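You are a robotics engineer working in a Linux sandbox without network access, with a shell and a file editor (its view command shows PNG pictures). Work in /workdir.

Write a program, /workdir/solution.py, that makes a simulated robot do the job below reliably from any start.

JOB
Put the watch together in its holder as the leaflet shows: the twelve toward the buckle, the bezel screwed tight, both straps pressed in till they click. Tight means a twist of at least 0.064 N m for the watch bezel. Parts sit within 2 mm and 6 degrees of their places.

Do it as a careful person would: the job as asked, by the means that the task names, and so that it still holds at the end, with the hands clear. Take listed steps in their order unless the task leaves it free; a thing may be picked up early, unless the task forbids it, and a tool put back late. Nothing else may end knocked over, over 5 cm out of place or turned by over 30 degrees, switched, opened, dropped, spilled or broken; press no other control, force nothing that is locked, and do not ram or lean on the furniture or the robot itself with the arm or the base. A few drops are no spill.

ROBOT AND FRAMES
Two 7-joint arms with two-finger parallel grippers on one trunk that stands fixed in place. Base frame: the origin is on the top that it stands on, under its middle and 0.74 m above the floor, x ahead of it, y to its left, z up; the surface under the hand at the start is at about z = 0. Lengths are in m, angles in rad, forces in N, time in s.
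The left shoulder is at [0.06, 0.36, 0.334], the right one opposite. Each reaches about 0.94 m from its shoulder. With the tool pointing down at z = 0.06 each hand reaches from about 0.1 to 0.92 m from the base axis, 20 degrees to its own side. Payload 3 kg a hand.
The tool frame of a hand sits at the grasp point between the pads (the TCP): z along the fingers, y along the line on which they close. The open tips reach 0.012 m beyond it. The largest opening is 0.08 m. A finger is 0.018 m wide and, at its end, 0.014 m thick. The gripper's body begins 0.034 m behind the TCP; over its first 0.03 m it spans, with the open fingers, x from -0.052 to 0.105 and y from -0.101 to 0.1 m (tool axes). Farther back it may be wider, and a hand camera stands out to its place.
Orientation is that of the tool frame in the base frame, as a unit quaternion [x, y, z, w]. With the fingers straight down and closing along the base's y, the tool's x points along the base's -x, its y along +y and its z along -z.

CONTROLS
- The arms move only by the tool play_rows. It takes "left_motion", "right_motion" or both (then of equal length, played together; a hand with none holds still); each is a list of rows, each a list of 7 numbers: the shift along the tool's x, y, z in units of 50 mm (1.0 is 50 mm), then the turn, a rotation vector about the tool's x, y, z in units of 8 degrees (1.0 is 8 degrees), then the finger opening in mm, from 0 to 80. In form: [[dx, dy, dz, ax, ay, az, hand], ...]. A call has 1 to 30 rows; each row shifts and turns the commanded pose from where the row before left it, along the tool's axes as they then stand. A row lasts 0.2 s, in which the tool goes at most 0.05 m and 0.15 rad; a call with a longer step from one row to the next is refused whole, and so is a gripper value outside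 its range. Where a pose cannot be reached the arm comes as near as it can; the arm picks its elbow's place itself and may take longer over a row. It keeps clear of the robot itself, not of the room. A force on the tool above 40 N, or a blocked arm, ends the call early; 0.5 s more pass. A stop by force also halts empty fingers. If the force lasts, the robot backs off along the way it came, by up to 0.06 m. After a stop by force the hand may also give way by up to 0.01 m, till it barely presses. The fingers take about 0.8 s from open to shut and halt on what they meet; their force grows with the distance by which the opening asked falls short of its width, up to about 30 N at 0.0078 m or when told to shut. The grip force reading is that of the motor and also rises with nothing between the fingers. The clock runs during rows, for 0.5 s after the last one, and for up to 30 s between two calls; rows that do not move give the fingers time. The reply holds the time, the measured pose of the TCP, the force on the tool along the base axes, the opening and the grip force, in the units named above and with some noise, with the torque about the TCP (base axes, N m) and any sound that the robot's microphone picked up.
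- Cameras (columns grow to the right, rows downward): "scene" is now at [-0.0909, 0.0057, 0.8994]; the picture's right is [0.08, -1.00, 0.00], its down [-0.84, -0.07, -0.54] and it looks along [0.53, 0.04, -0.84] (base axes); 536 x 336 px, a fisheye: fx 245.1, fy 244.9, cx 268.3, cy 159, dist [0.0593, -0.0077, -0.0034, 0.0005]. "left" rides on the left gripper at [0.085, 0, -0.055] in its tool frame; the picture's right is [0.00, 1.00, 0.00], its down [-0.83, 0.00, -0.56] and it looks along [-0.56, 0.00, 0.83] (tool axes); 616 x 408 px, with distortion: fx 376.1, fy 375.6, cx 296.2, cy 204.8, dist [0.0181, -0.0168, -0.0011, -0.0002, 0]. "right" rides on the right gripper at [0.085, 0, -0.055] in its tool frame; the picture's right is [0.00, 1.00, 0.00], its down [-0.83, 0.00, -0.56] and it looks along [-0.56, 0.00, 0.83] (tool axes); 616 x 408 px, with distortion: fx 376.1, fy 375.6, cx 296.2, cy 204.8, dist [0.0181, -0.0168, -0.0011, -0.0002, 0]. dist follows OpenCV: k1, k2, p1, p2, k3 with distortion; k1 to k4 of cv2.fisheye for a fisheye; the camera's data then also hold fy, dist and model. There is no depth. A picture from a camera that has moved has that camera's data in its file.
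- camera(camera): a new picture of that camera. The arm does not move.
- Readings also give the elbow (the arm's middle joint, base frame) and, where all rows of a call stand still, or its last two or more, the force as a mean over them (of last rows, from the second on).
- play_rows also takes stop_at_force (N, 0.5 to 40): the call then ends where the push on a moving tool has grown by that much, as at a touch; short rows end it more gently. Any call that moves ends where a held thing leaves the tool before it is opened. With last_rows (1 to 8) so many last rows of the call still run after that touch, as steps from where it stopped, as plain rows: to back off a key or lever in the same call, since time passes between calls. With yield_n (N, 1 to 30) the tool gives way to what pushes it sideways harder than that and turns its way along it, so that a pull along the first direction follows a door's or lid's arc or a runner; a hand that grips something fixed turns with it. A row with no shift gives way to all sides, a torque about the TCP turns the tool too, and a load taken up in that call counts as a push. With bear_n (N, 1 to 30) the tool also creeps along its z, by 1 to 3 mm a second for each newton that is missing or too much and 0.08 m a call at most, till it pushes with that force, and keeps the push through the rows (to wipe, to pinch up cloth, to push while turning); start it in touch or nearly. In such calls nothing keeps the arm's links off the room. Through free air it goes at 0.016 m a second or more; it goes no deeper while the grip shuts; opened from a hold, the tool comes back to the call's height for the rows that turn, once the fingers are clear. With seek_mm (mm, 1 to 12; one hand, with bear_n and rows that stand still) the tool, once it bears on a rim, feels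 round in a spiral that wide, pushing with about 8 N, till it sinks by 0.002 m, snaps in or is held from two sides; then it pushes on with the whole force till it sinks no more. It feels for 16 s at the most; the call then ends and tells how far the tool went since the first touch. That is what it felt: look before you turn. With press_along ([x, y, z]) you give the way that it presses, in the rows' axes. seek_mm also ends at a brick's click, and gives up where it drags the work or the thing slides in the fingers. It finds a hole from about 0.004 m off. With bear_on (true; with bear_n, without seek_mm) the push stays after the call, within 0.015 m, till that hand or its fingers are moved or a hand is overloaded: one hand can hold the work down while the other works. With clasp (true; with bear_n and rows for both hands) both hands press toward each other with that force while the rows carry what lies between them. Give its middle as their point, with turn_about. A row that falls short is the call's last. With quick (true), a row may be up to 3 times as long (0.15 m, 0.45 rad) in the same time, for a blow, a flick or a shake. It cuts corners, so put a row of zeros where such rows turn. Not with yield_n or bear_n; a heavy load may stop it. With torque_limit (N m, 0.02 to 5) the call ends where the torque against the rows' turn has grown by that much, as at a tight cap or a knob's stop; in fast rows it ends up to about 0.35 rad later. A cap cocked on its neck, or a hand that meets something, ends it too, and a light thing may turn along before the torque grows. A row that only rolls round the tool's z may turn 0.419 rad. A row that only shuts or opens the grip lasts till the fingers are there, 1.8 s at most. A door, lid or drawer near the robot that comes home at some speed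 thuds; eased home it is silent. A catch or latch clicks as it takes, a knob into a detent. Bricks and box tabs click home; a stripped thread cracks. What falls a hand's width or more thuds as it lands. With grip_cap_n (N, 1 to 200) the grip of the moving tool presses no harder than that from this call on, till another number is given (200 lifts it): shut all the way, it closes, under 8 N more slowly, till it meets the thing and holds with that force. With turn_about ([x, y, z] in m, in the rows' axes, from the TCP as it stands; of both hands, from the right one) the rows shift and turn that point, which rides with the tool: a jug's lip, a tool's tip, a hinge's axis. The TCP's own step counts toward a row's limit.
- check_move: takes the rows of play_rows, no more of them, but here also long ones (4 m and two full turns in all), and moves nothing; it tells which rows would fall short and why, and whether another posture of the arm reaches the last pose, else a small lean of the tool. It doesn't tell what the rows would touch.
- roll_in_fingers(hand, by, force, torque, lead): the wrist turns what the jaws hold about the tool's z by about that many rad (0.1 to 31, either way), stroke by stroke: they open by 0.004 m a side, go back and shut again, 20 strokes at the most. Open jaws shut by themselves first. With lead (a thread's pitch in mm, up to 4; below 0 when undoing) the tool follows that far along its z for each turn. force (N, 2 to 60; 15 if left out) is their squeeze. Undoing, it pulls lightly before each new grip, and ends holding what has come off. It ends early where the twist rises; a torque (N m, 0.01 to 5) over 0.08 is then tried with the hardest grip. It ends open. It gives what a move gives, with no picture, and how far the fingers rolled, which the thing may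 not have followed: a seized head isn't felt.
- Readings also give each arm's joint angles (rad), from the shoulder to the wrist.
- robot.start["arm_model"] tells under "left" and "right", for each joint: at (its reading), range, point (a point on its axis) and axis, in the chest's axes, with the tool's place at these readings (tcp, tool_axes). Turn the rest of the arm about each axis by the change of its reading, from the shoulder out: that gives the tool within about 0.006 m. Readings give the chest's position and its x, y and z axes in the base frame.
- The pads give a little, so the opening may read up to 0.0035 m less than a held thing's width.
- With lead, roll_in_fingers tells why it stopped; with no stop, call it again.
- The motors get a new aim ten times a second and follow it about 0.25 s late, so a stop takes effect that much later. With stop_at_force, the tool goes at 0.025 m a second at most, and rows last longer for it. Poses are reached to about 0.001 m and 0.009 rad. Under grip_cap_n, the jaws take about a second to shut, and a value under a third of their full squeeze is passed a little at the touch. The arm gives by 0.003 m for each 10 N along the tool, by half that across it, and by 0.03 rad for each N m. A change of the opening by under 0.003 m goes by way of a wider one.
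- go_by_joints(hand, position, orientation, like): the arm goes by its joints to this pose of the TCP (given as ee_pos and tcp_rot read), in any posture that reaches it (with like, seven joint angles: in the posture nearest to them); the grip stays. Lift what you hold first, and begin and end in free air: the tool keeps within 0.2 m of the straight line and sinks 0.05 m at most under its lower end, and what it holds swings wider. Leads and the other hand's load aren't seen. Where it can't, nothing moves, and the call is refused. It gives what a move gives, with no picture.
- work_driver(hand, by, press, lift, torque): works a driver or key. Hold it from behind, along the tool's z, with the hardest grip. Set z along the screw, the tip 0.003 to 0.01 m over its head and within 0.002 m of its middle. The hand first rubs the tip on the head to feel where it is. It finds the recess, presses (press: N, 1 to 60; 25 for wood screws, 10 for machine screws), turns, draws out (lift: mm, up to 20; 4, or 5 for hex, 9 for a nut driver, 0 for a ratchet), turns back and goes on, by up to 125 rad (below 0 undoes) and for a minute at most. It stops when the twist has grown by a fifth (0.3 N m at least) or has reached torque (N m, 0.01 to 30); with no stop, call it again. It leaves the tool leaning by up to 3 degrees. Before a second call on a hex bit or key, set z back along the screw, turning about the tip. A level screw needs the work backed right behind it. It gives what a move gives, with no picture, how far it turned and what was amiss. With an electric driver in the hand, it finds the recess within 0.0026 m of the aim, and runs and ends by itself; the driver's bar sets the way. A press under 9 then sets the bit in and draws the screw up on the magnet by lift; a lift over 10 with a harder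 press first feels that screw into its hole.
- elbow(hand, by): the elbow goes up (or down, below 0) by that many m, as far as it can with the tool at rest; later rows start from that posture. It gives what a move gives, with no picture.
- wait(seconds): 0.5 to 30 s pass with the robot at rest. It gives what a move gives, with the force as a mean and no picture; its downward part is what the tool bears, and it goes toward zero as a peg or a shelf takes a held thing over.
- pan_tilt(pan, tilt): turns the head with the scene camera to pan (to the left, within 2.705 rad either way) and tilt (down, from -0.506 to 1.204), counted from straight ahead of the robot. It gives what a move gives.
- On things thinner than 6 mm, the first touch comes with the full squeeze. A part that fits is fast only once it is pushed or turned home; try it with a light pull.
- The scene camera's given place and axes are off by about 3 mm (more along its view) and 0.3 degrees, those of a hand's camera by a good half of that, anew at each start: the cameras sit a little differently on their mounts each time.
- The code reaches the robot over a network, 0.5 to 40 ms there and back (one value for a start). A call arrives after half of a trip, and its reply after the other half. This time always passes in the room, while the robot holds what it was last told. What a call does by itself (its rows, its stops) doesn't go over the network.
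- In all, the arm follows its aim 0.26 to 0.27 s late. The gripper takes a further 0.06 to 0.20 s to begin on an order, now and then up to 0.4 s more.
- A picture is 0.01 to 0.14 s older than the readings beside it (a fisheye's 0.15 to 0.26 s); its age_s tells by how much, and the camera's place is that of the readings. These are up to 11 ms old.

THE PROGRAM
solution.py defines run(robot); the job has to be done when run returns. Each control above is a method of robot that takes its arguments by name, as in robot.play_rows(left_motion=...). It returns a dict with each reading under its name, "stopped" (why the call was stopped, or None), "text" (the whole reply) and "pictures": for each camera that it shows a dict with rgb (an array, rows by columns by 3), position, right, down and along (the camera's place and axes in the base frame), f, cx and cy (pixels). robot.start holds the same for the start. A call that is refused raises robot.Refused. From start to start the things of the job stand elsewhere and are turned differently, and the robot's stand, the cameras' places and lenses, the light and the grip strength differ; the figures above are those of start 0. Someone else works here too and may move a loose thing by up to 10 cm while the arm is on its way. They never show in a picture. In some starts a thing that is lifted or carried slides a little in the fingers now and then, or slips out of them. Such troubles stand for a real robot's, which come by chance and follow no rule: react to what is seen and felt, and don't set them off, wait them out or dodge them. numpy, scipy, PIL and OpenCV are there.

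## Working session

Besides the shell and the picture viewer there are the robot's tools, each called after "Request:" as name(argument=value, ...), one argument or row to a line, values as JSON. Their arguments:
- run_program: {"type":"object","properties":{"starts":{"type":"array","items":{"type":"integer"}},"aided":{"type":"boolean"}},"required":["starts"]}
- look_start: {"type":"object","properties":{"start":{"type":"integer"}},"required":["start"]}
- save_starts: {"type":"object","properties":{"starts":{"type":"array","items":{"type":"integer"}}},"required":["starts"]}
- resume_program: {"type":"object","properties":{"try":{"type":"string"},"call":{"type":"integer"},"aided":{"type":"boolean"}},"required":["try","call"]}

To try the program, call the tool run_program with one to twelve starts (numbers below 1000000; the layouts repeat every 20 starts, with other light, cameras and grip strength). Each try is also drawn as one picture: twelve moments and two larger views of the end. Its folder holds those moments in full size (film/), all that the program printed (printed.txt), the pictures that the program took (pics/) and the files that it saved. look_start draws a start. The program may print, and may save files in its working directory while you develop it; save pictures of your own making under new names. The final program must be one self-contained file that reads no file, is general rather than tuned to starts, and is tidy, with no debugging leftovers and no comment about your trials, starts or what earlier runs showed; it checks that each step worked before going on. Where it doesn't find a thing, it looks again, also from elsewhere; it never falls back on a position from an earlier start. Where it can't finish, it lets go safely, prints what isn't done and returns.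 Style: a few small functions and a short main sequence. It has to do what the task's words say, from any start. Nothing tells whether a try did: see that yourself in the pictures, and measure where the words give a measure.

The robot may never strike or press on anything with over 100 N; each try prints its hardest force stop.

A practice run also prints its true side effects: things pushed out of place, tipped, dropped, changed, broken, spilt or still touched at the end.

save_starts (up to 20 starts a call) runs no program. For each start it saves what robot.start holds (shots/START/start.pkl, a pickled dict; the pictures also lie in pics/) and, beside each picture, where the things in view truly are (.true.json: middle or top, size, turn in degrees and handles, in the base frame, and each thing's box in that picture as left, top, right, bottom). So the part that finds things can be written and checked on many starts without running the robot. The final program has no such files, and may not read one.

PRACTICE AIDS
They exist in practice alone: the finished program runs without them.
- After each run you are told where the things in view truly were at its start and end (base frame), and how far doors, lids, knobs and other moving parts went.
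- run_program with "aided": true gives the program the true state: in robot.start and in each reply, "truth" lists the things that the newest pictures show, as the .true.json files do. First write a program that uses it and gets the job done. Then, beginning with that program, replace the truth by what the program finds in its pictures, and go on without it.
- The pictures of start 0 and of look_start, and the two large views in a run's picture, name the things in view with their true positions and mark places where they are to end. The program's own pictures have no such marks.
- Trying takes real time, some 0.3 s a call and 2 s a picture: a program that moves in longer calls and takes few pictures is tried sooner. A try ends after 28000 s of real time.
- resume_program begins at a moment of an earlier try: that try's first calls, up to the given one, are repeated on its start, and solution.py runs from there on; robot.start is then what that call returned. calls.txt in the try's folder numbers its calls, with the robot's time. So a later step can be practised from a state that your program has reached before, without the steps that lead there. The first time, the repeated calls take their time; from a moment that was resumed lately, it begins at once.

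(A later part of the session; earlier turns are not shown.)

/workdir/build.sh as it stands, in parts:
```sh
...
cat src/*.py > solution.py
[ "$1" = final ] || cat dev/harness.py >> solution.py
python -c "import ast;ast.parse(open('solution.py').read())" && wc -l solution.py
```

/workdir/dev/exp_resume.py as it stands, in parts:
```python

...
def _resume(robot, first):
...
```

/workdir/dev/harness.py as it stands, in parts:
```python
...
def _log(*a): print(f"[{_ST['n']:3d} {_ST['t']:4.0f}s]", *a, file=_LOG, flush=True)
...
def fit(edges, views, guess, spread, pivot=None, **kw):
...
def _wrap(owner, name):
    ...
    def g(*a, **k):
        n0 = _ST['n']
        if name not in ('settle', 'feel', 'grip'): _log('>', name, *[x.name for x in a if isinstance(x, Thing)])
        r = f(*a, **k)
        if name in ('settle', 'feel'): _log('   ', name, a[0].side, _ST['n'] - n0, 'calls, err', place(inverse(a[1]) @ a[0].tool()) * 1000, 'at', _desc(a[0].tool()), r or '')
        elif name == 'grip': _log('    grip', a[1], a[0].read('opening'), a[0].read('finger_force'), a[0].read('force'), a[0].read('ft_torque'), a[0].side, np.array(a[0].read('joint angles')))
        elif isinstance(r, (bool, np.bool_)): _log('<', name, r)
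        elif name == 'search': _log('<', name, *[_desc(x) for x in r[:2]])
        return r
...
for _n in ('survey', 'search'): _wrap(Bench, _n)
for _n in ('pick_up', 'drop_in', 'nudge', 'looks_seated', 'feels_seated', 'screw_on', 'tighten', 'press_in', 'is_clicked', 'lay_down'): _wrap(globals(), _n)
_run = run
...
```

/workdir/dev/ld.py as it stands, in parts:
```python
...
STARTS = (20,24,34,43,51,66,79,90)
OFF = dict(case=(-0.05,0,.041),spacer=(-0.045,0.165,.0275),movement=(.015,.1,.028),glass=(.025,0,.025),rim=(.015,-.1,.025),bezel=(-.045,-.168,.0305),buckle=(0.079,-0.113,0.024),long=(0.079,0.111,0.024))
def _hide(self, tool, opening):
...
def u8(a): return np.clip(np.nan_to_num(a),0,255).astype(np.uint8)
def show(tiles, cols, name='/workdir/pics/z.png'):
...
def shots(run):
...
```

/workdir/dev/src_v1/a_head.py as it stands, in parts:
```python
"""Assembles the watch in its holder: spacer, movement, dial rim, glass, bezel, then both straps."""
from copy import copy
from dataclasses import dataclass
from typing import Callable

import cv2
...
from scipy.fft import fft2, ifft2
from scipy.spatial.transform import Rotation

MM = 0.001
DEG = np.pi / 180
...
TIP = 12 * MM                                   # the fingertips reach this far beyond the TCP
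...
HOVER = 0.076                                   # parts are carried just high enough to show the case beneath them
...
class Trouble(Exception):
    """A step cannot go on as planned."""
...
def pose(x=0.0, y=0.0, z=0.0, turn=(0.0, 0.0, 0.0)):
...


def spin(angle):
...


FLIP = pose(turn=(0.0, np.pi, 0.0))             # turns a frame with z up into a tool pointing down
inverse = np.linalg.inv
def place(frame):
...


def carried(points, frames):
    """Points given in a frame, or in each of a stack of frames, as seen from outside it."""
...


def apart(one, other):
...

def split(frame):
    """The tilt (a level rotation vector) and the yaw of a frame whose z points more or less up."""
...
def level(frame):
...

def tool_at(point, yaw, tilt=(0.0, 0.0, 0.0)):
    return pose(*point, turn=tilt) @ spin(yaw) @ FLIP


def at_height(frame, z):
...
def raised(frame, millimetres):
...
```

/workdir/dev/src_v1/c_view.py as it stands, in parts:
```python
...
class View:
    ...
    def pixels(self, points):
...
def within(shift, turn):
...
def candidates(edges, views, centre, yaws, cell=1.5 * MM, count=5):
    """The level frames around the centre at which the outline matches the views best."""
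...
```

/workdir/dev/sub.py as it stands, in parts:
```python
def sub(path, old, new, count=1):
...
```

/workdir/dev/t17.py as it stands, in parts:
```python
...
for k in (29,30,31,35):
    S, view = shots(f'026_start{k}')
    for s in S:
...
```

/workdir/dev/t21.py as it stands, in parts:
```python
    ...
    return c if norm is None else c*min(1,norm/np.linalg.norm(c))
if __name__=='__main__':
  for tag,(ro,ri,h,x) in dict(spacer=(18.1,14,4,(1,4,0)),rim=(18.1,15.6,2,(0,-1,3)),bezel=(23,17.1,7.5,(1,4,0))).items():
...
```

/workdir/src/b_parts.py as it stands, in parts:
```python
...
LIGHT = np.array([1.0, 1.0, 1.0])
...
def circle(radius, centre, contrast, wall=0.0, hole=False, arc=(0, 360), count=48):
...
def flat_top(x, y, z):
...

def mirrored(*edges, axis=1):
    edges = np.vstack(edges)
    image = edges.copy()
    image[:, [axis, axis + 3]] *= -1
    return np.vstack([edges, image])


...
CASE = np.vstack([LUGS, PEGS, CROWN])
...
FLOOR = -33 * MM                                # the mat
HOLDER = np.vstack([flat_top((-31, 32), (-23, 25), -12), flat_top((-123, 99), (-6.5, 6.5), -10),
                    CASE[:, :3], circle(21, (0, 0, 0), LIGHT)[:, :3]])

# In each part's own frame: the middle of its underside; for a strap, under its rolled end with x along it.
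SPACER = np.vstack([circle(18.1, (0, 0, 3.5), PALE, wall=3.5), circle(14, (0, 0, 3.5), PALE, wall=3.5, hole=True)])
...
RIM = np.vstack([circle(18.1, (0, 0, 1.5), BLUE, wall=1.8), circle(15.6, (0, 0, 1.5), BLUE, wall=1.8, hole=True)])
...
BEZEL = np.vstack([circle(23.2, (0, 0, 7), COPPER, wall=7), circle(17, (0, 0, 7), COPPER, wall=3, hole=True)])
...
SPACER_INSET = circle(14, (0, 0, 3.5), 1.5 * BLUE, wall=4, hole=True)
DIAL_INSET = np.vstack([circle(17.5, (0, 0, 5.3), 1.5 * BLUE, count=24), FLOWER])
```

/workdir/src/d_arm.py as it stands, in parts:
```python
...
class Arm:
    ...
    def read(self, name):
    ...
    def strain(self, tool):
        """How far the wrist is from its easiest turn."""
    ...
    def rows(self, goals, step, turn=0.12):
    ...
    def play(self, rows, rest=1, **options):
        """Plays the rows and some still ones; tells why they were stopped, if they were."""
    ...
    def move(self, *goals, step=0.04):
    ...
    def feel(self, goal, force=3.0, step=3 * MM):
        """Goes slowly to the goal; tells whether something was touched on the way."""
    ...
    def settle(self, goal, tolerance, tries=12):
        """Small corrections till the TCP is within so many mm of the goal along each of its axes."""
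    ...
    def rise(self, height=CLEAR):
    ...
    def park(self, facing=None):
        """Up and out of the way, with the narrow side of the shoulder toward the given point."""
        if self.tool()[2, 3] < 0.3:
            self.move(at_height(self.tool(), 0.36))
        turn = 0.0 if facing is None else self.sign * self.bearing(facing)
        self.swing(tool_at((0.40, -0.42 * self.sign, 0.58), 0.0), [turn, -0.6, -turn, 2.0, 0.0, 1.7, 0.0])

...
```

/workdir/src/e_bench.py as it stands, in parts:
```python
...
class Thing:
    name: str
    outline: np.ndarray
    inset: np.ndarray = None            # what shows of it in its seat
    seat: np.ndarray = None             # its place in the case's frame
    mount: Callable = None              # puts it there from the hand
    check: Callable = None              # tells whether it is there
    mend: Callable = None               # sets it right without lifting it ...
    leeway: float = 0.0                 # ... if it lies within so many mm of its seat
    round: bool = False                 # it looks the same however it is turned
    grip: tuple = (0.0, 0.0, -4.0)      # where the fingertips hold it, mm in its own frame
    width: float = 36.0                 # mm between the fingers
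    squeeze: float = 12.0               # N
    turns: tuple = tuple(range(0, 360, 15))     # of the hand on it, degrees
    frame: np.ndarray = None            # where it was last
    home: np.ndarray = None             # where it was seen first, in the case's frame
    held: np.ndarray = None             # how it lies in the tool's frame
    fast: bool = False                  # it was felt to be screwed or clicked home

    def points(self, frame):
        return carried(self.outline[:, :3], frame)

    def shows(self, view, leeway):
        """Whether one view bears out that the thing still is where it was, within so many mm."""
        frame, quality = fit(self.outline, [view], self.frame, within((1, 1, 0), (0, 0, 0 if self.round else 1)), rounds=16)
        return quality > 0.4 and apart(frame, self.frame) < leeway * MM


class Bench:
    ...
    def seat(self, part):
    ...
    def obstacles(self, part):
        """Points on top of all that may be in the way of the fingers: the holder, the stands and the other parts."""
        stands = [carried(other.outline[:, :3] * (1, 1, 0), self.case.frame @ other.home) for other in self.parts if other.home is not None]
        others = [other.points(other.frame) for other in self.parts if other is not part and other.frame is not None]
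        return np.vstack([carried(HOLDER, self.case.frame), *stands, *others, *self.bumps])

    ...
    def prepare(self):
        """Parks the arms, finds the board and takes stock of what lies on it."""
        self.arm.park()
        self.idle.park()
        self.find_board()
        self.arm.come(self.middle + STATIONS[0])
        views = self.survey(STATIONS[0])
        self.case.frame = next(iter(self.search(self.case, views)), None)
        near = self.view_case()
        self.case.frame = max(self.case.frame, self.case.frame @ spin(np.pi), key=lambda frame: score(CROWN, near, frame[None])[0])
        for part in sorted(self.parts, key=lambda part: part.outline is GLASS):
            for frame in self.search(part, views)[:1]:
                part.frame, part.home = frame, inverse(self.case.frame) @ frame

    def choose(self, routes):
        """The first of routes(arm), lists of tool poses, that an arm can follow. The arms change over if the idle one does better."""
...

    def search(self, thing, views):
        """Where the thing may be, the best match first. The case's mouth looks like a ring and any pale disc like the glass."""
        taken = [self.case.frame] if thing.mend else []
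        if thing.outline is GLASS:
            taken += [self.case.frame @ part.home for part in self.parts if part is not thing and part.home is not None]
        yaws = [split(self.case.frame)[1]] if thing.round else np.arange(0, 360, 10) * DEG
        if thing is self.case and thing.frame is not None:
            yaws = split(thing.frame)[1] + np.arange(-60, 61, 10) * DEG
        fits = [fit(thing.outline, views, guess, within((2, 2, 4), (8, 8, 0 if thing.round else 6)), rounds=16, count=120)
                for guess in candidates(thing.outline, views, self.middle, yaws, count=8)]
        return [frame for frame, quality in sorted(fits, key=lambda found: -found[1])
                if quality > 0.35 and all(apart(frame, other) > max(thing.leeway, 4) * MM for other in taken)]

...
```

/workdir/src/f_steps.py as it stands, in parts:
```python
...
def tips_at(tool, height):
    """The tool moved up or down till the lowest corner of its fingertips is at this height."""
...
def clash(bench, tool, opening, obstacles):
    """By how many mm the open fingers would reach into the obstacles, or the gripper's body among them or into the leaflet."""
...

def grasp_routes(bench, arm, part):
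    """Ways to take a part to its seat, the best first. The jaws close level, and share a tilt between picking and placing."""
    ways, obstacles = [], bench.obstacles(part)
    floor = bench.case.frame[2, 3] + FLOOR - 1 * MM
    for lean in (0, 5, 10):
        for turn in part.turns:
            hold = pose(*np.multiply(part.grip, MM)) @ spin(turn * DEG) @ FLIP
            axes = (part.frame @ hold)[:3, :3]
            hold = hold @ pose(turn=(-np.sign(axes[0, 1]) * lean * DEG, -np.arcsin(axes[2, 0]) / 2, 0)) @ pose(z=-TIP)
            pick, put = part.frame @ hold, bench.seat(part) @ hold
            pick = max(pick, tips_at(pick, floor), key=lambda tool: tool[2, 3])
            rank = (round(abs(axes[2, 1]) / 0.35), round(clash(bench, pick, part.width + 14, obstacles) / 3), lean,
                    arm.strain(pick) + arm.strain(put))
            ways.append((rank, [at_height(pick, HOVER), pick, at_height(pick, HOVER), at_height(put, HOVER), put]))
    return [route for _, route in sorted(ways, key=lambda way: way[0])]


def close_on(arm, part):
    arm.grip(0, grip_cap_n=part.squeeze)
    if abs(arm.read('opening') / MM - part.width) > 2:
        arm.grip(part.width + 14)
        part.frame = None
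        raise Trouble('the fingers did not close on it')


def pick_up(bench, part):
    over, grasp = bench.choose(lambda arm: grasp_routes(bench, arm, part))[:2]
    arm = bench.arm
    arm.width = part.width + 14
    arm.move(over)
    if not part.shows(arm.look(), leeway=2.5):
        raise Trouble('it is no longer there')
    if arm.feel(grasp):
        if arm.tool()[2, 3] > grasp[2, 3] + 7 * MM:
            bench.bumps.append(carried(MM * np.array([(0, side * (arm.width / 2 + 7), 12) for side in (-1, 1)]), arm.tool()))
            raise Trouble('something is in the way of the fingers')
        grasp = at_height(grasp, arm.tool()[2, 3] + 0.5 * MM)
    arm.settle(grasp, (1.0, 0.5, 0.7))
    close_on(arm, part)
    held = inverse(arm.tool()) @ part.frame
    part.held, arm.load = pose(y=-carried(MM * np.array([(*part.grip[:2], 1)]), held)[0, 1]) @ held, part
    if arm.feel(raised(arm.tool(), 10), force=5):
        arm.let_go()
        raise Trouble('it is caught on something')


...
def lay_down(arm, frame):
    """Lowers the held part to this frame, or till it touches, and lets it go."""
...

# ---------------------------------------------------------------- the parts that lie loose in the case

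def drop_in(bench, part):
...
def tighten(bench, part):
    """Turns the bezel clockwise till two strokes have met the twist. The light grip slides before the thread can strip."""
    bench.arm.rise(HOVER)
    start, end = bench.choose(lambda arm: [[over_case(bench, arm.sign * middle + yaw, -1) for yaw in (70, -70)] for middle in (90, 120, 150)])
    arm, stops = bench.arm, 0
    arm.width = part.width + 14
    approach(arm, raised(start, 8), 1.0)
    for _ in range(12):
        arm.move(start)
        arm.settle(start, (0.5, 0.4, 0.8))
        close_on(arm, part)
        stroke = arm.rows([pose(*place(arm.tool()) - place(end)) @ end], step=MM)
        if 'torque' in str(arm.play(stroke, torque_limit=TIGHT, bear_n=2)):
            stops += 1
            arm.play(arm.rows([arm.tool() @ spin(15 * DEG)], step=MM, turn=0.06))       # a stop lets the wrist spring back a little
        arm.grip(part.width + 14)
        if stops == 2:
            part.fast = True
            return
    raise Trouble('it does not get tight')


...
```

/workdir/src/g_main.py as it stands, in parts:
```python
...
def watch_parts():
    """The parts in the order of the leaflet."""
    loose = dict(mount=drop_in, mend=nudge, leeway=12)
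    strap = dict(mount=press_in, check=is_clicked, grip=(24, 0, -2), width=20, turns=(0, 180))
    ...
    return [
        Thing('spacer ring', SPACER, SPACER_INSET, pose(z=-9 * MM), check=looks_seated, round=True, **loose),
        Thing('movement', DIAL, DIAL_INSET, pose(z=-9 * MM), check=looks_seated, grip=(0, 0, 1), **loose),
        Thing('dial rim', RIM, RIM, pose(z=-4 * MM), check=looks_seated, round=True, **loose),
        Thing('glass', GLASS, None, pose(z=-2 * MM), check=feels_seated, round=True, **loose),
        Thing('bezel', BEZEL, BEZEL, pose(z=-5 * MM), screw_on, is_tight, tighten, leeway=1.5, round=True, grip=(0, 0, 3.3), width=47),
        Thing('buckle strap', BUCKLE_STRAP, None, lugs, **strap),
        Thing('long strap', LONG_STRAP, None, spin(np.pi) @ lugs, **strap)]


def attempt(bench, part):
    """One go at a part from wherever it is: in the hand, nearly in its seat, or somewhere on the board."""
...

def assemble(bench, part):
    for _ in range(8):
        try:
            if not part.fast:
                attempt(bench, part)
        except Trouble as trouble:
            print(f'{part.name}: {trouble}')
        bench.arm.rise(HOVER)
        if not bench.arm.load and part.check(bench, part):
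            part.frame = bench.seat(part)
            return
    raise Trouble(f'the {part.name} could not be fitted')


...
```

View /workdir/pics/z.png

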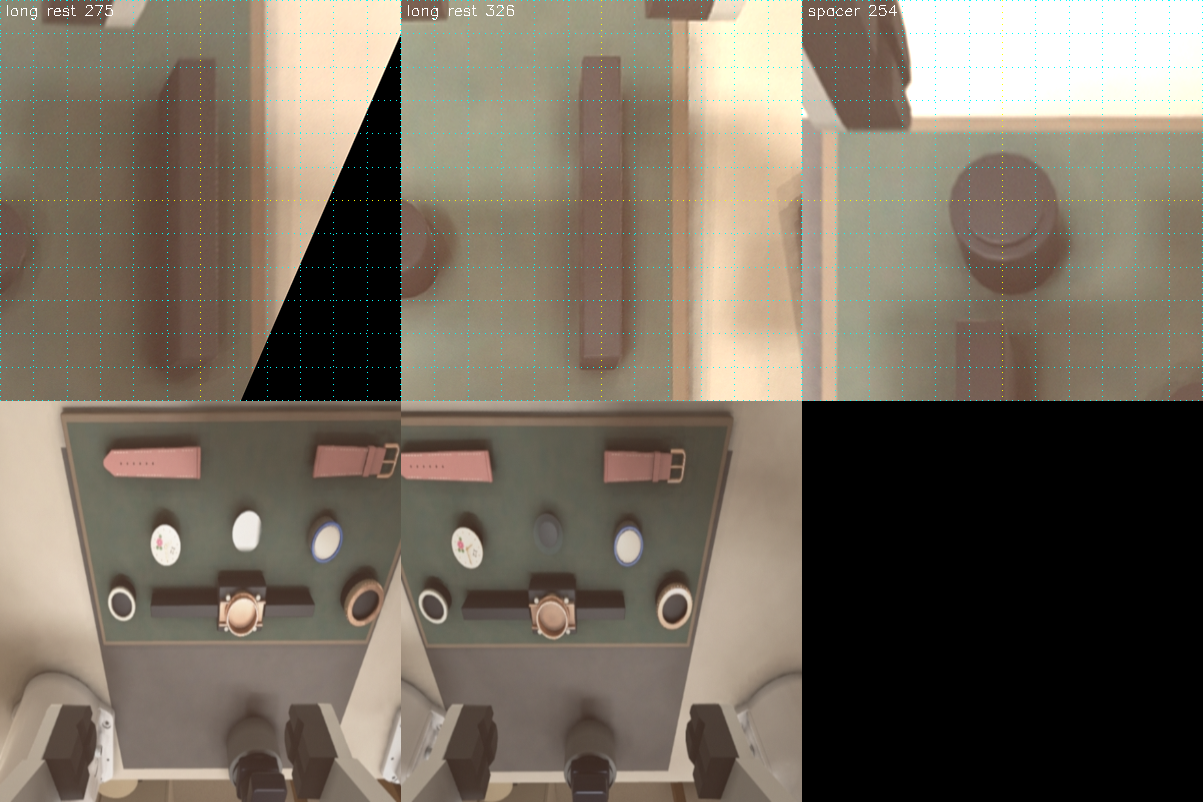

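```bash
cd /workdir/dev; cat > drops.py <<'E'
from ld import *
KEY = {'spacer ring':'spacer','movement':'movement','dial rim':'rim','glass':'glass','bezel':'bezel','buckle strap':'buckle','long strap':'long'}
def drops():
    for k in (29,30,31,35):
        S,view=shots(f'026_start{k}')
        for s in S:
            if 'drop' in s and s['truth']:
                yield k, KEY[s['drop']], s, [view(i) for i in s['views']]
if __name__ == '__main__':
    T=[]
    for k,tag,s,V in drops():
        t=s['truth']; c=np.array(t['centre']); print(k,tag,(c-place(s['spot']))[:2]*1000,c[2],t['yaw'],t['tilt'],t.get('size'))
        uv=V[0].pixels(c[None])[0]; A=np.array([[1,0,110-uv[0]],[0,1,110-uv[1]]],float)
        im=u8(cv2.warpAffine(V[0].picture['rgb'],A,(220,220))*1.2).copy(); cv2.putText(im,f"{k} {tag} {t['tilt']}",(3,13),0,0.45,(255,255,0),1); T.append(im)
    show(T,7)
E
python drops.py
```

```text
29 spacer [-0.18 10.44] 0.036 -90.0 10 [0.036, 0.036, 0.004]
29 movement [28.51 23.45] 0.023 -94.0 58 [0.036, 0.036, 0.005]
29 rim [ 14.74 -12.78] 0.024 -103.0 52 [0.036, 0.036, 0.002]
29 glass [13.63 -0.44] 0.024 -90.0 0 [0.036, 0.036, 0.002]
29 bezel [  0.94 -12.34] 0.024 -92.0 30 [0.048, 0.048, 0.008]
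29 buckle [  9.17 -45.29] 0.027 -96.0 0 [0.09, 0.025, 0.006]
29 long [20.92 45.86] 0.017 -70.0 35 [0.107, 0.022, 0.005]
30 spacer [-0.28 14.2 ] 0.021 -89.0 33 [0.036, 0.036, 0.004]
30 movement [ 8.07 12.55] 0.012 -102.0 0 [0.036, 0.036, 0.005]
30 rim [ 0.2  -0.67] 0.024 -90.0 1 [0.036, 0.036, 0.002]
30 glass [ 4.3 -5.2] 0.02 -100.0 33 [0.036, 0.036, 0.002]
30 bezel [ -0.58 -16.83] 0.041 -90.0 17 [0.048, 0.048, 0.008]
30 buckle [  2.76 -48.19] 0.012 -89.0 0 [0.09, 0.025, 0.006]
30 long [-9.36 45.11] 0.015 -58.0 10 [0.107, 0.022, 0.005]
31 spacer [-1.77 12.15] 0.033 -90.0 0 [0.036, 0.036, 0.004]
31 movement [20.76 14.23] 0.023 -86.0 57 [0.036, 0.036, 0.005]
31 rim [  7.85 -13.84] 0.019 -100.0 29 [0.036, 0.036, 0.002]
31 glass [12.98 -0.86] 0.042 -90.0 0 [0.036, 0.036, 0.002]
31 bezel [-0.98 -9.15] 0.035 -90.0 0 [0.048, 0.048, 0.008]
31 buckle [ 24.2  -46.72] 0.018 -105.0 133 [0.09, 0.025, 0.006]
31 long [-0.55 57.09] 0.011 -79.0 0 [0.107, 0.022, 0.005]
35 spacer [-0.2  12.91] 0.033 -90.0 0 [0.036, 0.036, 0.004]
35 movement [7.02 9.47] 0.012 -102.0 0 [0.036, 0.036, 0.005]
35 rim [ 6.72 -6.12] 0.024 -92.0 7 [0.036, 0.036, 0.002]
35 glass [ 0.25 -2.02] 0.033 -92.0 0 [0.036, 0.036, 0.002]
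35 bezel [-0.61 -7.85] 0.027 -90.0 0 [0.048, 0.048, 0.008]
35 buckle [  4.09 -47.32] 0.035 -89.0 4 [0.09, 0.025, 0.006]
35 long [ 9.19 53.16] 0.018 -87.0 44 [0.107, 0.022, 0.005]
```

View /workdir/pics/z.png

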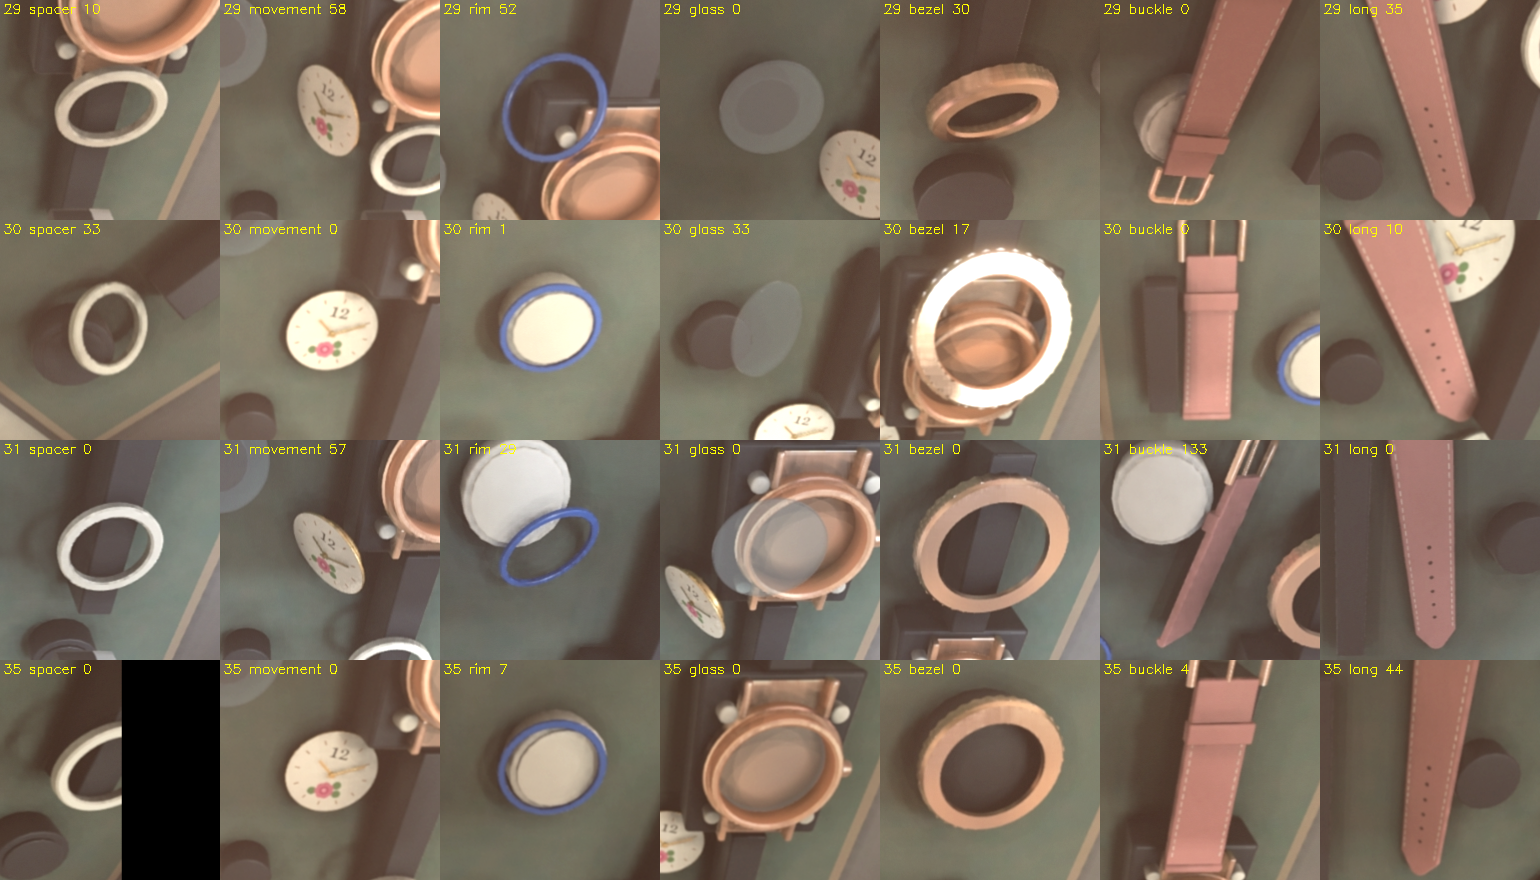

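```bash
cd /workdir/dev; cat > wide.py <<'E'
from drops import *
from multiprocessing import Pool
def judge(tag, f, t):
    E=EDG[tag]; mid=(E[:,:3].max(0)+E[:,:3].min(0))/2; mid[2]=E[:,2].max()/2
    return np.linalg.norm(carried(mid[None],f)[0]-t['centre'])*1000, np.degrees(np.arccos(f[2,2]))
def work(job):
    k,tag,s,V=job; E=EDG[tag]; rnd=tag not in ORI; t=s['truth']; out=f"{k} {tag:9s} {t['tilt']:3d}"
    for name,views in (('near',V[:2]),('far',V[2:])):
        t0=time.time()
        C=candidates(E,views,place(s['spot']),[0] if rnd else np.arange(0,360,10)*DEG,count=8)
        if rnd: C=[c for c in C if apart(c,s['case'])>0.004]
        for sp,n,r in (((2,2,4,8),120,16),((4,4,6,25),200,24)):
            F=[fit(E,views,g,within(sp[:3],(sp[3],sp[3] if rnd or tag=='movement' else 6,0 if rnd else 8)),rounds=r,count=n) for g in C]
            F=sorted([x for x in F if not rnd or apart(x[0],s['case'])>0.004],key=lambda x:-x[1]); f,q=F[0]; d,tl=judge(tag,f,t)
            out+=f" | {name} q{q:.2f} d{d:4.0f} t{tl:3.0f}"+('  ' if d<4 and abs(tl-t['tilt'])<8 else ' X')
        out+=f" {time.time()-t0:.0f}s"
    return out
if __name__=='__main__':
    cv2.setNumThreads(1)
    with Pool(2) as p:
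        for o in p.imap(work,list(drops())): print(o,flush=True)
E
OMP_NUM_THREADS=1 python wide.py
```

```text
29 spacer     10 | near q0.99 d   1 t 10   | near q0.99 d   1 t 10   3s | far q0.99 d   1 t  8   | far q0.99 d   1 t 11   3s
29 movement   58 | near q0.55 d  40 t  1 X | near q0.55 d  40 t  1 X 7s | far q0.76 d   1 t  6 X | far q0.81 d   0 t 54   7s
29 rim        52 | near q0.55 d   2 t 11 X | near q0.98 d   1 t 52   4s | far q0.56 d  12 t 23 X | far q0.57 d  11 t 26 X 4s
29 glass       0 | near q1.00 d  89 t  1 X | near q1.00 d  59 t 49 X 3s | far q0.98 d  88 t  2 X | far q0.98 d  88 t  4 X 2s
29 bezel      30 | near q0.36 d   5 t  7 X | near q0.89 d   1 t 30   4s | far q0.91 d   7 t 29 X | far q0.91 d   5 t 30 X 3s
29 buckle      0 | near q0.91 d   1 t  1   | near q0.91 d   1 t  1   6s | far q0.84 d   1 t  1   | far q0.84 d   1 t  1   7s
29 long       35 | near q0.63 d  11 t 17 X | near q0.84 d   1 t 32   6s | far q0.81 d   2 t 11 X | far q0.81 d   2 t 15 X 6s
30 spacer     33 | near q0.97 d   1 t 30   | near q0.97 d   1 t 32   5s | far q0.99 d   4 t 25   | far q1.00 d   4 t 32   4s
30 movement    0 | near q0.93 d   1 t  1   | near q0.93 d   1 t  1   9s | far q0.82 d   2 t  2   | far q0.82 d   2 t  3   9s
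30 rim         1 | near q0.99 d   0 t  2   | near q0.99 d   0 t  2   4s | far q0.80 d   1 t  5   | far q0.80 d   1 t  5   3s
30 glass      33 | near q0.96 d  63 t  3 X | near q0.96 d  63 t  3 X 4s | far q1.00 d  95 t  3 X | far q1.00 d  95 t  5 X 4s
30 bezel      17 | near q0.55 d   1 t 19   | near q0.55 d   1 t 20   4s | far q0.42 d 163 t 25 X | far q0.43 d 164 t 31 X 4s
30 buckle      0 | near q0.89 d   2 t  0   | near q0.89 d   2 t  1   13s | far q0.84 d   2 t  1   | far q0.84 d   2 t  1   10s
30 long       10 | near q0.82 d   1 t 10   | near q0.82 d   1 t 10   10s | far q0.71 d   2 t  6   | far q0.71 d   2 t  7   10s
31 spacer      0 | near q1.00 d   1 t  0   | near q1.00 d   1 t  0   5s | far q1.00 d   3 t  1   | far q1.00 d   3 t  2   4s
31 movement   57 | near q0.55 d  64 t  4 X | near q0.55 d  63 t  5 X 10s | far q0.67 d   3 t 12 X | far q0.84 d   2 t 54   9s
31 rim        29 | near q0.99 d   1 t 28   | near q0.99 d   1 t 28   4s | far q0.90 d   1 t 28   | far q0.90 d   2 t 28   4s
31 glass       0 | near q0.99 d  95 t  2 X | near q1.00 d  94 t  3 X 3s | far q0.99 d  91 t 23 X | far q1.00 d  91 t 26 X 3s
31 bezel       0 | near q0.99 d   1 t  0   | near q0.99 d   1 t  0   3s | far q0.87 d   2 t  1   | far q0.87 d   2 t  1   4s
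31 buckle    133 | near q0.43 d   7 t  5 X | near q0.78 d   2 t 47 X 11s | far q0.56 d 199 t  4 X | far q0.56 d 199 t  5 X 7s
31 long        0 | near q0.94 d   2 t  1   | near q0.94 d   2 t  2   7s | far q0.94 d   3 t  1   | far q0.94 d   3 t  1   8s
35 spacer      0 | near q1.00 d   1 t  1   | near q1.00 d   1 t  1   4s | far q1.00 d   5 t  1 X | far q1.00 d   4 t  1   4s
35 movement    0 | near q0.91 d   1 t  2   | near q0.91 d   1 t  1   11s | far q0.81 d   2 t  2   | far q0.82 d   2 t  3   10s
35 rim         7 | near q0.99 d   1 t  6   | near q0.99 d   1 t  7   5s | far q0.85 d   1 t  9   | far q0.85 d   1 t  9   4s
35 glass       0 | near q1.00 d 110 t  1 X | near q1.00 d 110 t  1 X 3s | far q1.00 d 121 t  5 X | far q1.00 d 121 t  8 X 4s
35 bezel       0 | near q0.99 d   1 t  0   | near q0.99 d   1 t  0   4s | far q0.80 d   3 t  2   | far q0.80 d   2 t  2   3s
35 buckle      4 | near q0.89 d   1 t  4   | near q0.89 d   1 t  4   8s | far q0.72 d   1 t  5   | far q0.72 d   1 t  5   8s
35 long       44 | near q0.86 d   2 t 37   | near q0.86 d   2 t 37   5s | far q0.89 d   2 t  5 X | far q0.89 d   2 t  7 X 6s
```

```bash
cd /workdir; grep -h "truth" runs/03[147]_*/log.txt | grep -v -E "watch movement|dial rim|watch glass|watch bezel|strap|spacer|open watch case" | awk '{$1="";$2="";print}' | sort | uniq -c | sort -rn | head -20; for r in runs/03[147]_*; do echo $r $(awk '/> drop_in movement/{p=1} p && /> pick_up|> tighten/{printf "| %s ", $NF} p && /fit DIAL_INSET/{s=$0; sub(/\] q.*/,"",s); n=split(s,a," "); printf "<%s> ", a[n]} p && /truth watch movement/{printf "%s ", $(NF-1)} /pick_up buckle/{p=0}' $r/log.txt | sed 's/\. / /g'); done
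```

```text
      1   truth watch board [190. 50. 18. -90. 0.]
runs/031_start21 -115 -90 -88 -88 -88 -88 <-88.> | rim | glass | bezel | bezel | strap
runs/031_start22 -115 -88 -88 -88 -88 -89 <-88.> | rim | glass | bezel | bezel -91 -89 -91 | strap
runs/031_start23 -115 -90 -89 -89 -89 -89 -89 -89 <-88.2> | rim | glass | bezel | bezel | strap
runs/031_start25 -115 -90 -90 -89 -90 -90 <-88.9> | rim | glass | bezel | bezel -92 | strap
runs/034_start4 -115 -90 -90 -90 -90 -90 <-90.> | rim | glass | bezel | bezel | bezel -92 | strap
runs/034_start6 -115 -90 -90 -90 -90 -90 -90 <-89.7> | rim | glass | bezel | bezel -92 -90 -92 -90 -92 | strap
runs/034_start7 -115 -90 -90 -90 -90 -90 -90 <-89.8> | rim | glass | bezel | bezel -92 | strap
runs/034_start8 -115 -90 -90 -90 -91 -90 -90 <-89.> | rim | glass | bezel | bezel | bezel | strap
runs/037_start10 -115 -89 -90 -89 -89 -89 <-88.9> | rim | glass | bezel | bezel -91 | strap
runs/037_start11 -115 -90 -90 -90 -90 -90 <-89.4> | rim | glass | bezel | bezel -88 -90 | strap
runs/037_start12 -115 -90 -89 -89 -89 -89 <-89.1> | rim | glass | bezel | bezel | strap
runs/037_start14 -115 -90 -89 -89 -89 -91 <-91.7> | rim | glass | bezel | bezel -89 | strap
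runs/037_start15 -115 -89 -89 -89 -89 -90 <-89.3> | rim | glass | bezel | bezel -92 -90 -92 | strap
runs/037_start16 -115 -91 -90 -90 -91 -90 <-89.9> | rim | glass | bezel | bezel -92 -90 | strap
runs/037_start17 -115 -91 -91 -91 -91 -92 <-89.7> | rim | glass | bezel | bezel -94 -92 -94 -92 -94 | strap
runs/037_start18 -115 -90 -90 -90 -90 -90 <-89.6> | rim | glass | bezel | bezel -92 -90 -92 -91 -89 -91 | strap
runs/037_start19 -115 -90 -90 -90 -91 -91 <-89.6> | rim | glass | bezel | bezel -93 -91 -93 -91 -93 -91 -93 | strap
runs/037_start9 -115 -91 -91 -91 -91 -90 <-89.2> | rim | glass | bezel | bezel -92 -90 -92 | strap
```

```bash
cd /workdir/dev; cp -r ../src src_v2; python - <<'E'
from sub import sub
sub('src/a_head.py', "from dataclasses import dataclass\n", "from dataclasses import dataclass\nfrom heapq import heappop, heappush\n")
sub('src/a_head.py', "from scipy.spatial.transform", "from scipy.spatial import cKDTree\nfrom scipy.spatial.transform")
sub('src/a_head.py', """def tool_at(point""", """def slant(frame):
    return np.linalg.norm(split(frame)[0])


def tool_at(point""")

sub('src/b_parts.py', """def mirrored(""", """def round_top(radius):
    return np.vstack([circle(ring, (0, 0, 0), LIGHT, count=int(2 * ring))[:, :3] for ring in np.arange(radius, 0, -4)])


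def mirrored(""")
sub('src/b_parts.py', """                    CASE[:, :3], circle(21, (0, 0, 0), LIGHT)[:, :3]])
""", """                    CASE[:, :3], round_top(21)])
BOARD_EDGE = np.vstack([flat_top((x, x), (-56, 156), -33) for x in (-206, 206)] + [flat_top((-206, 206), (y, y), -33) for y in (-56, 156)])
CLEARINGS = [pose(x * MM, 82 * MM, FLOOR) for x in (-50, 50)]       # the widest bare spots of the mat
""")

sub('src/d_arm.py', """            self.move(at_height(self.tool(), 0.36))
""", """            self.play(self.rows([at_height(self.tool(), 0.36)], step=0.04))
""")

sub('src/e_bench.py', """    inset: np.ndarray = None            # what shows of it in its seat
""", """    stand: np.ndarray = None            # the top of what it lies on at first
    inset: np.ndarray = None            # what shows of it in its seat
""")
sub('src/e_bench.py', """        stands = [carried(other.outline[:, :3] * (1, 1, 0), self.case.frame @ other.home) for other in self.parts if other.home is not None]
""", """        stands = [carried(other.stand, self.case.frame @ other.home) for other in self.parts if other.home is not None]
""")
sub('src/e_bench.py', "np.vstack([carried(HOLDER, self.case.frame), *stands", "np.vstack([carried(np.vstack([HOLDER, BOARD_EDGE]), self.case.frame), *stands")
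sub('src/e_bench.py', "for frame in self.search(part, views)[:1]:", "for frame in self.search(part, views, tilt=8)[:1]:")
sub('src/e_bench.py', "next(iter(self.search(self.case, views)), None)", "next(iter(self.search(self.case, views, tilt=8)), None)")
sub('src/e_bench.py', "def search(self, thing, views):", "def search(self, thing, views, tilt=25):")
sub('src/e_bench.py', """        fits = [fit(thing.outline, views, guess, within((2, 2, 4), (8, 8, 0 if thing.round else 6)), rounds=16, count=120)
                for guess in candidates(thing.outline, views, self.middle, yaws, count=8)]
""", """        pitch = tilt if np.ptp(thing.outline[:, 0]) < 50 * MM else 6        # a long thing may roll, but hardly stands on end
        spread = within((3, 3, 5), (tilt, pitch, 0 if thing.round else 7))
        fits = [fit(thing.outline, views, guess, spread, rounds=12 + tilt // 2, count=160)
                for guess in candidates(thing.outline, views, self.middle, yaws, count=8)]
""")

s = open('/workdir/src/f_steps.py').read()
a, b = s.index('def grasp_routes'), s.index('def close_on')
s = s[:a] + '''def grasps(bench, part, frame, obstacles):
    """Tool poses that take the part as it lies at this frame, the best first, each with how badly it fits (0 is well).

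    The fingers point down and close level, but for a lean away from the leaflet; they reach deeper for a part that lies aslant."""
    floor = min(bench.case.frame[2, 3] + FLOOR, carried(part.outline[:, :3] * (1, 1, 0), frame)[:, 2].min()) - 1 * MM
    ways = []
    for lean in (0, 5, 10):
        for turn in part.turns:
            hold = frame @ pose(*np.multiply(part.grip, MM)) @ spin(turn * DEG)
            tips = raised(level(hold), -5 * np.sin(slant(frame))) @ FLIP
            tool = tips @ pose(turn=(-np.sign(tips[0, 1]) * lean * DEG, 0, 0)) @ pose(z=-TIP)
            tool = max(tool, tips_at(tool, floor), key=lambda tool: tool[2, 3])
            ways.append((round(abs(hold[2, 1]) / 0.5) + round(clash(bench, tool, part.width + 14, obstacles) / 4), lean, tool))
    return sorted(ways, key=lambda way: way[:2])


def grasp_routes(bench, arm, part):
    """Ways to take a part to its seat, the best first."""
    ways = []
    for misfit, lean, pick in grasps(bench, part, part.frame, bench.obstacles(part)):
        put = bench.seat(part) @ inverse(level(part.frame)) @ pick
        ways.append(((misfit, lean, arm.strain(pick) + arm.strain(put)),
                     [at_height(pick, HOVER), pick, at_height(pick, HOVER), at_height(put, HOVER), put]))
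    return [route for _, route in sorted(ways, key=lambda way: way[0])]


''' + s[b:]
a = s.index('\n# ---------------------------------------------------------------- the parts that lie loose')
s = s[:a] + '''
# ---------------------------------------------------------------- parts that have fallen

def lay_flat(bench, part):
    """Sets a part that hangs aslant in the fingers on a bare spot, where it comes to lie flat."""
    arm, obstacles = bench.arm, cKDTree(bench.obstacles(part)[:, :2])
    spots = [bench.case.frame @ spot for spot in CLEARINGS]
    spot = min(spots, key=lambda spot: (obstacles.query(place(spot)[:2])[0] < 30 * MM, apart(spot, arm.tool())))
    lay_down(arm, tips_at(pose(*place(spot) - place(arm.tool())) @ arm.tool(), spot[2, 3] + 1 * MM) @ part.held)
    part.frame = at_height(level(part.frame), spot[2, 3])


def way_out(bench, part, pad):
    """The shortest chain of small shifts that brings the part, and the pad on it, past the obstacles to where it can be grasped."""
    flat, obstacles = level(part.frame), bench.obstacles(part)
    core = np.vstack([carried(part.outline[:, :3] - 4 * MM * part.outline[:, 3:6], flat), pad])
    tree, queue, seen = cKDTree(obstacles[:, :2]), [(0, [(0, 0)])], set()

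    def shift(cell):
        return pose(*flat[:3, :2] @ cell * 5 * MM)

    def scrape(cell):
        return np.sum(tree.query(carried(core, shift(cell))[:, :2])[0] < 3 * MM)

    while queue and len(seen) < 2000:
        cost, path = heappop(queue)
        x, y = path[-1]
        if (x, y) not in seen:
            seen.add((x, y))
            if all(scrape(cell) == 0 == grasps(bench, part, shift(cell) @ flat, obstacles)[0][0] for cell in path[-3:]) and len(path) > 3:
                return [shift(cell) for cell in path]
            for cell in ((x + 1, y), (x - 1, y), (x, y + 1), (x, y - 1)):
                heappush(queue, (cost + 1 + 2 * scrape(cell), path + [cell]))
    raise Trouble('it is hemmed in')


def drag(bench, part):
    """Draws a part that the fingers cannot get round into the open, under their shut tips."""
    obstacles, floor = bench.obstacles(part), bench.case.frame[2, 3] + FLOOR
    middle = at_height(level(part.frame @ pose(*part.outline[:, :3].mean(axis=0))), floor)
    tools = [middle @ pose(y=side * MM) @ spin(turn * DEG) @ FLIP @ pose(z=-TIP) for side in (0, 5, -5, 9, -9) for turn in (90, 270, 0, 180)]
    tools.sort(key=lambda tool: round(clash(bench, tool, 0, obstacles) / 4))
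    over, low = bench.choose(lambda arm: [[at_height(tool, HOVER), tool] for tool in tools if arm.strain(tool) < 120 * DEG])
    arm, shifts = bench.arm, way_out(bench, part, carried(flat_top((-8, 8), (-13, 13), 0), low))
    arm.width = 0.0
    arm.move(over)
    arm.settle(over, 1.0)
    arm.feel(raised(low, -8), force=2.5, step=2 * MM)
    arm.play(arm.rows([shift @ arm.tool() for shift in shifts], step=2.6 * MM), bear_n=3)
    part.frame = shifts[-1] @ level(part.frame)

''' + s[a:]
open('/workdir/src/f_steps.py', 'w').write(s)

sub('src/g_main.py', """        Thing('spacer ring', SPACER, SPACER_INSET,""", """        Thing('spacer ring', SPACER, round_top(16), SPACER_INSET,""")
sub('src/g_main.py', "DIAL, DIAL_INSET,", "DIAL, round_top(11), DIAL_INSET,")
sub('src/g_main.py', "RIM, RIM,", "RIM, round_top(16.5), RIM,")
sub('src/g_main.py', "GLASS, None,", "GLASS, round_top(11), None,")
sub('src/g_main.py', "BEZEL, BEZEL,", "BEZEL, round_top(22), BEZEL,")
sub('src/g_main.py', "BUCKLE_STRAP, None,", "BUCKLE_STRAP, flat_top((4, 60), (-6, 6), 0), None,")
sub('src/g_main.py', "LONG_STRAP, None,", "LONG_STRAP, flat_top((6, 97), (-6, 6), 0), None,")
sub('src/g_main.py', """        pick_up(bench, part)
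    part.mount(bench, part)
""", """        if grasps(bench, part, part.frame, bench.obstacles(part))[0][0] > part.patience:
            return drag(bench, part)
        pick_up(bench, part)
        if part.mend and slant(part.frame) > 8 * DEG:
            return lay_flat(bench, part)
    part.mount(bench, part)
""".replace('part.patience', '(2 if part.mend else 0)'))
sub('src/g_main.py', """    for _ in range(8):
        try:
            if not part.fast:
                attempt(bench, part)
        except Trouble as trouble:
            print(f'{part.name}: {trouble}')
        bench.arm.rise(HOVER)
        if not bench.arm.load and part.check(bench, part):
            part.frame = bench.seat(part)
            return
""", """    for _ in range(12):
        with noted(part):
            if not part.fast:
                attempt(bench, part)
        with noted(part):
            bench.arm.rise(HOVER)
            if not bench.arm.load and part.check(bench, part):
                part.frame = bench.seat(part)
                return
""")
sub('src/g_main.py', """def assemble(""", """@contextmanager
def noted(part):
    try:
        yield
    except Trouble as trouble:
        print(f'{part.name}: {trouble}')


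def assemble(""")
sub('src/a_head.py', "from copy import copy\n", "from contextlib import contextmanager\nfrom copy import copy\n")
sub('dev/harness.py', "'is_clicked', 'lay_down')", "'is_clicked', 'lay_down', 'drag', 'lay_flat', 'way_out')")
sub('dev/harness.py', "        elif name == 'search'", "        elif name == 'way_out': _log('<', name, *[place(x)[:2] * 1000 for x in r[::2]])\n        elif name == 'search'")
E
cat > exp_go.py <<'E'
def _run(robot):
    bench, parts = _resume(robot, _FIRST)
    for part in parts[_FIRST:_LAST]: assemble(bench, part)
    bench.arm.park()
E
cd ..; ./build.sh; (cat dev/exp_resume.py; echo "_FIRST, _LAST = 5, 6"; cat dev/exp_go.py) >> solution.py
```

```text
1025 solution.py
```

Request:
resume_program(
  try="037_start17",
  call=225,
  aided=true,
)

```text
start 17: the program crashed; ended at 557 s after 153 calls; force stops 0; side effects: none; picture: runs/039_start17/film.png
truly, at the start (base frame, m): watch movement middle [0.303, 0.15, 0.026], turned -115.0 degrees; watch bezel middle [0.243, -0.118, 0.027], turned -90.0 degrees; buckle strap middle [0.367, -0.063, 0.024], turned -90.0 degrees; long watch strap middle [0.367, 0.161, 0.023], turned -90.0 degrees; watch leaflet middle [0.544, -0.025, 0.133], turned -89.0 degrees
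truly, at the end (base frame, m): watch movement middle [0.238, 0.05, 0.034], turned -92.0 degrees; dial rim middle [0.238, 0.05, 0.038], turned -92.0 degrees; watch glass middle [0.238, 0.05, 0.04], turned -91.0 degrees; watch bezel middle [0.238, 0.05, 0.04], turned -91.0 degrees; buckle strap middle [0.404, -0.057, 0.01], turned -68.0 degrees; long watch strap middle [0.367, 0.161, 0.023], turned -90.0 degrees; open watch case middle [0.236, 0.05, 0.035], turned -91.0 degrees; watch board middle [0.288, 0.05, 0.018], turned -90.0 degrees; watch leaflet middle [0.544, -0.025, 0.133], turned -89.0 degrees
buckle strap: it is hemmed in
buckle strap: it is hemmed in
buckle strap: it is hemmed in
buckle strap: it is hemmed in
buckle strap: it is hemmed in
buckle strap: it is hemmed in
buckle strap: it is hemmed in
buckle strap: it is hemmed in
buckle strap: it is hemmed in
buckle strap: it is hemmed in
buckle strap: it is hemmed in
buckle strap: it is hemmed in
calls 153 robot s 557 real s 435
Traceback (most recent call last):
  File "solution.py", line 1021, in run
    try: _run(_Spy(robot))
         ~~~~^^^^^^^^^^^^^
  File "solution.py", line 1043, in _run
    for part in parts[_FIRST:_LAST]: assemble(bench, part)
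                                     ~~~~~~~~^^^^^^^^^^^^^
  File "solution.py", line 934, in assemble
    raise Trouble(f'the {part.name} could not be fitted')
<run_path>.Trouble: the buckle strap could not be fitted
```

Request:
resume_program(
  try="037_start11",
  call=241,
  aided=true,
)

```text
start 11: the program ran to its end; ended at 437 s after 76 calls; force stops 0; side effects: none; picture: runs/040_start11/film.png
truly, at the start (base frame, m): watch movement middle [0.303, 0.2, 0.026], turned -115.0 degrees; watch bezel middle [0.243, -0.068, 0.027], turned -90.0 degrees; buckle strap middle [0.367, -0.013, 0.024], turned -90.0 degrees; long watch strap middle [0.367, 0.211, 0.023], turned -90.0 degrees; watch leaflet middle [0.569, 0.206, 0.133], turned -94.0 degrees; watch board middle [0.288, 0.1, 0.018], turned -90.0 degrees; open watch case middle [0.236, 0.1, 0.035], turned -90.0 degrees
truly, at the end (base frame, m): watch bezel middle [0.237, 0.103, 0.04], turned -90.0 degrees; buckle strap middle [0.237, 0.033, 0.034], turned -91.0 degrees; long watch strap middle [0.367, 0.212, 0.023], turned -90.0 degrees
calls 76 robot s 437 real s 191
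```

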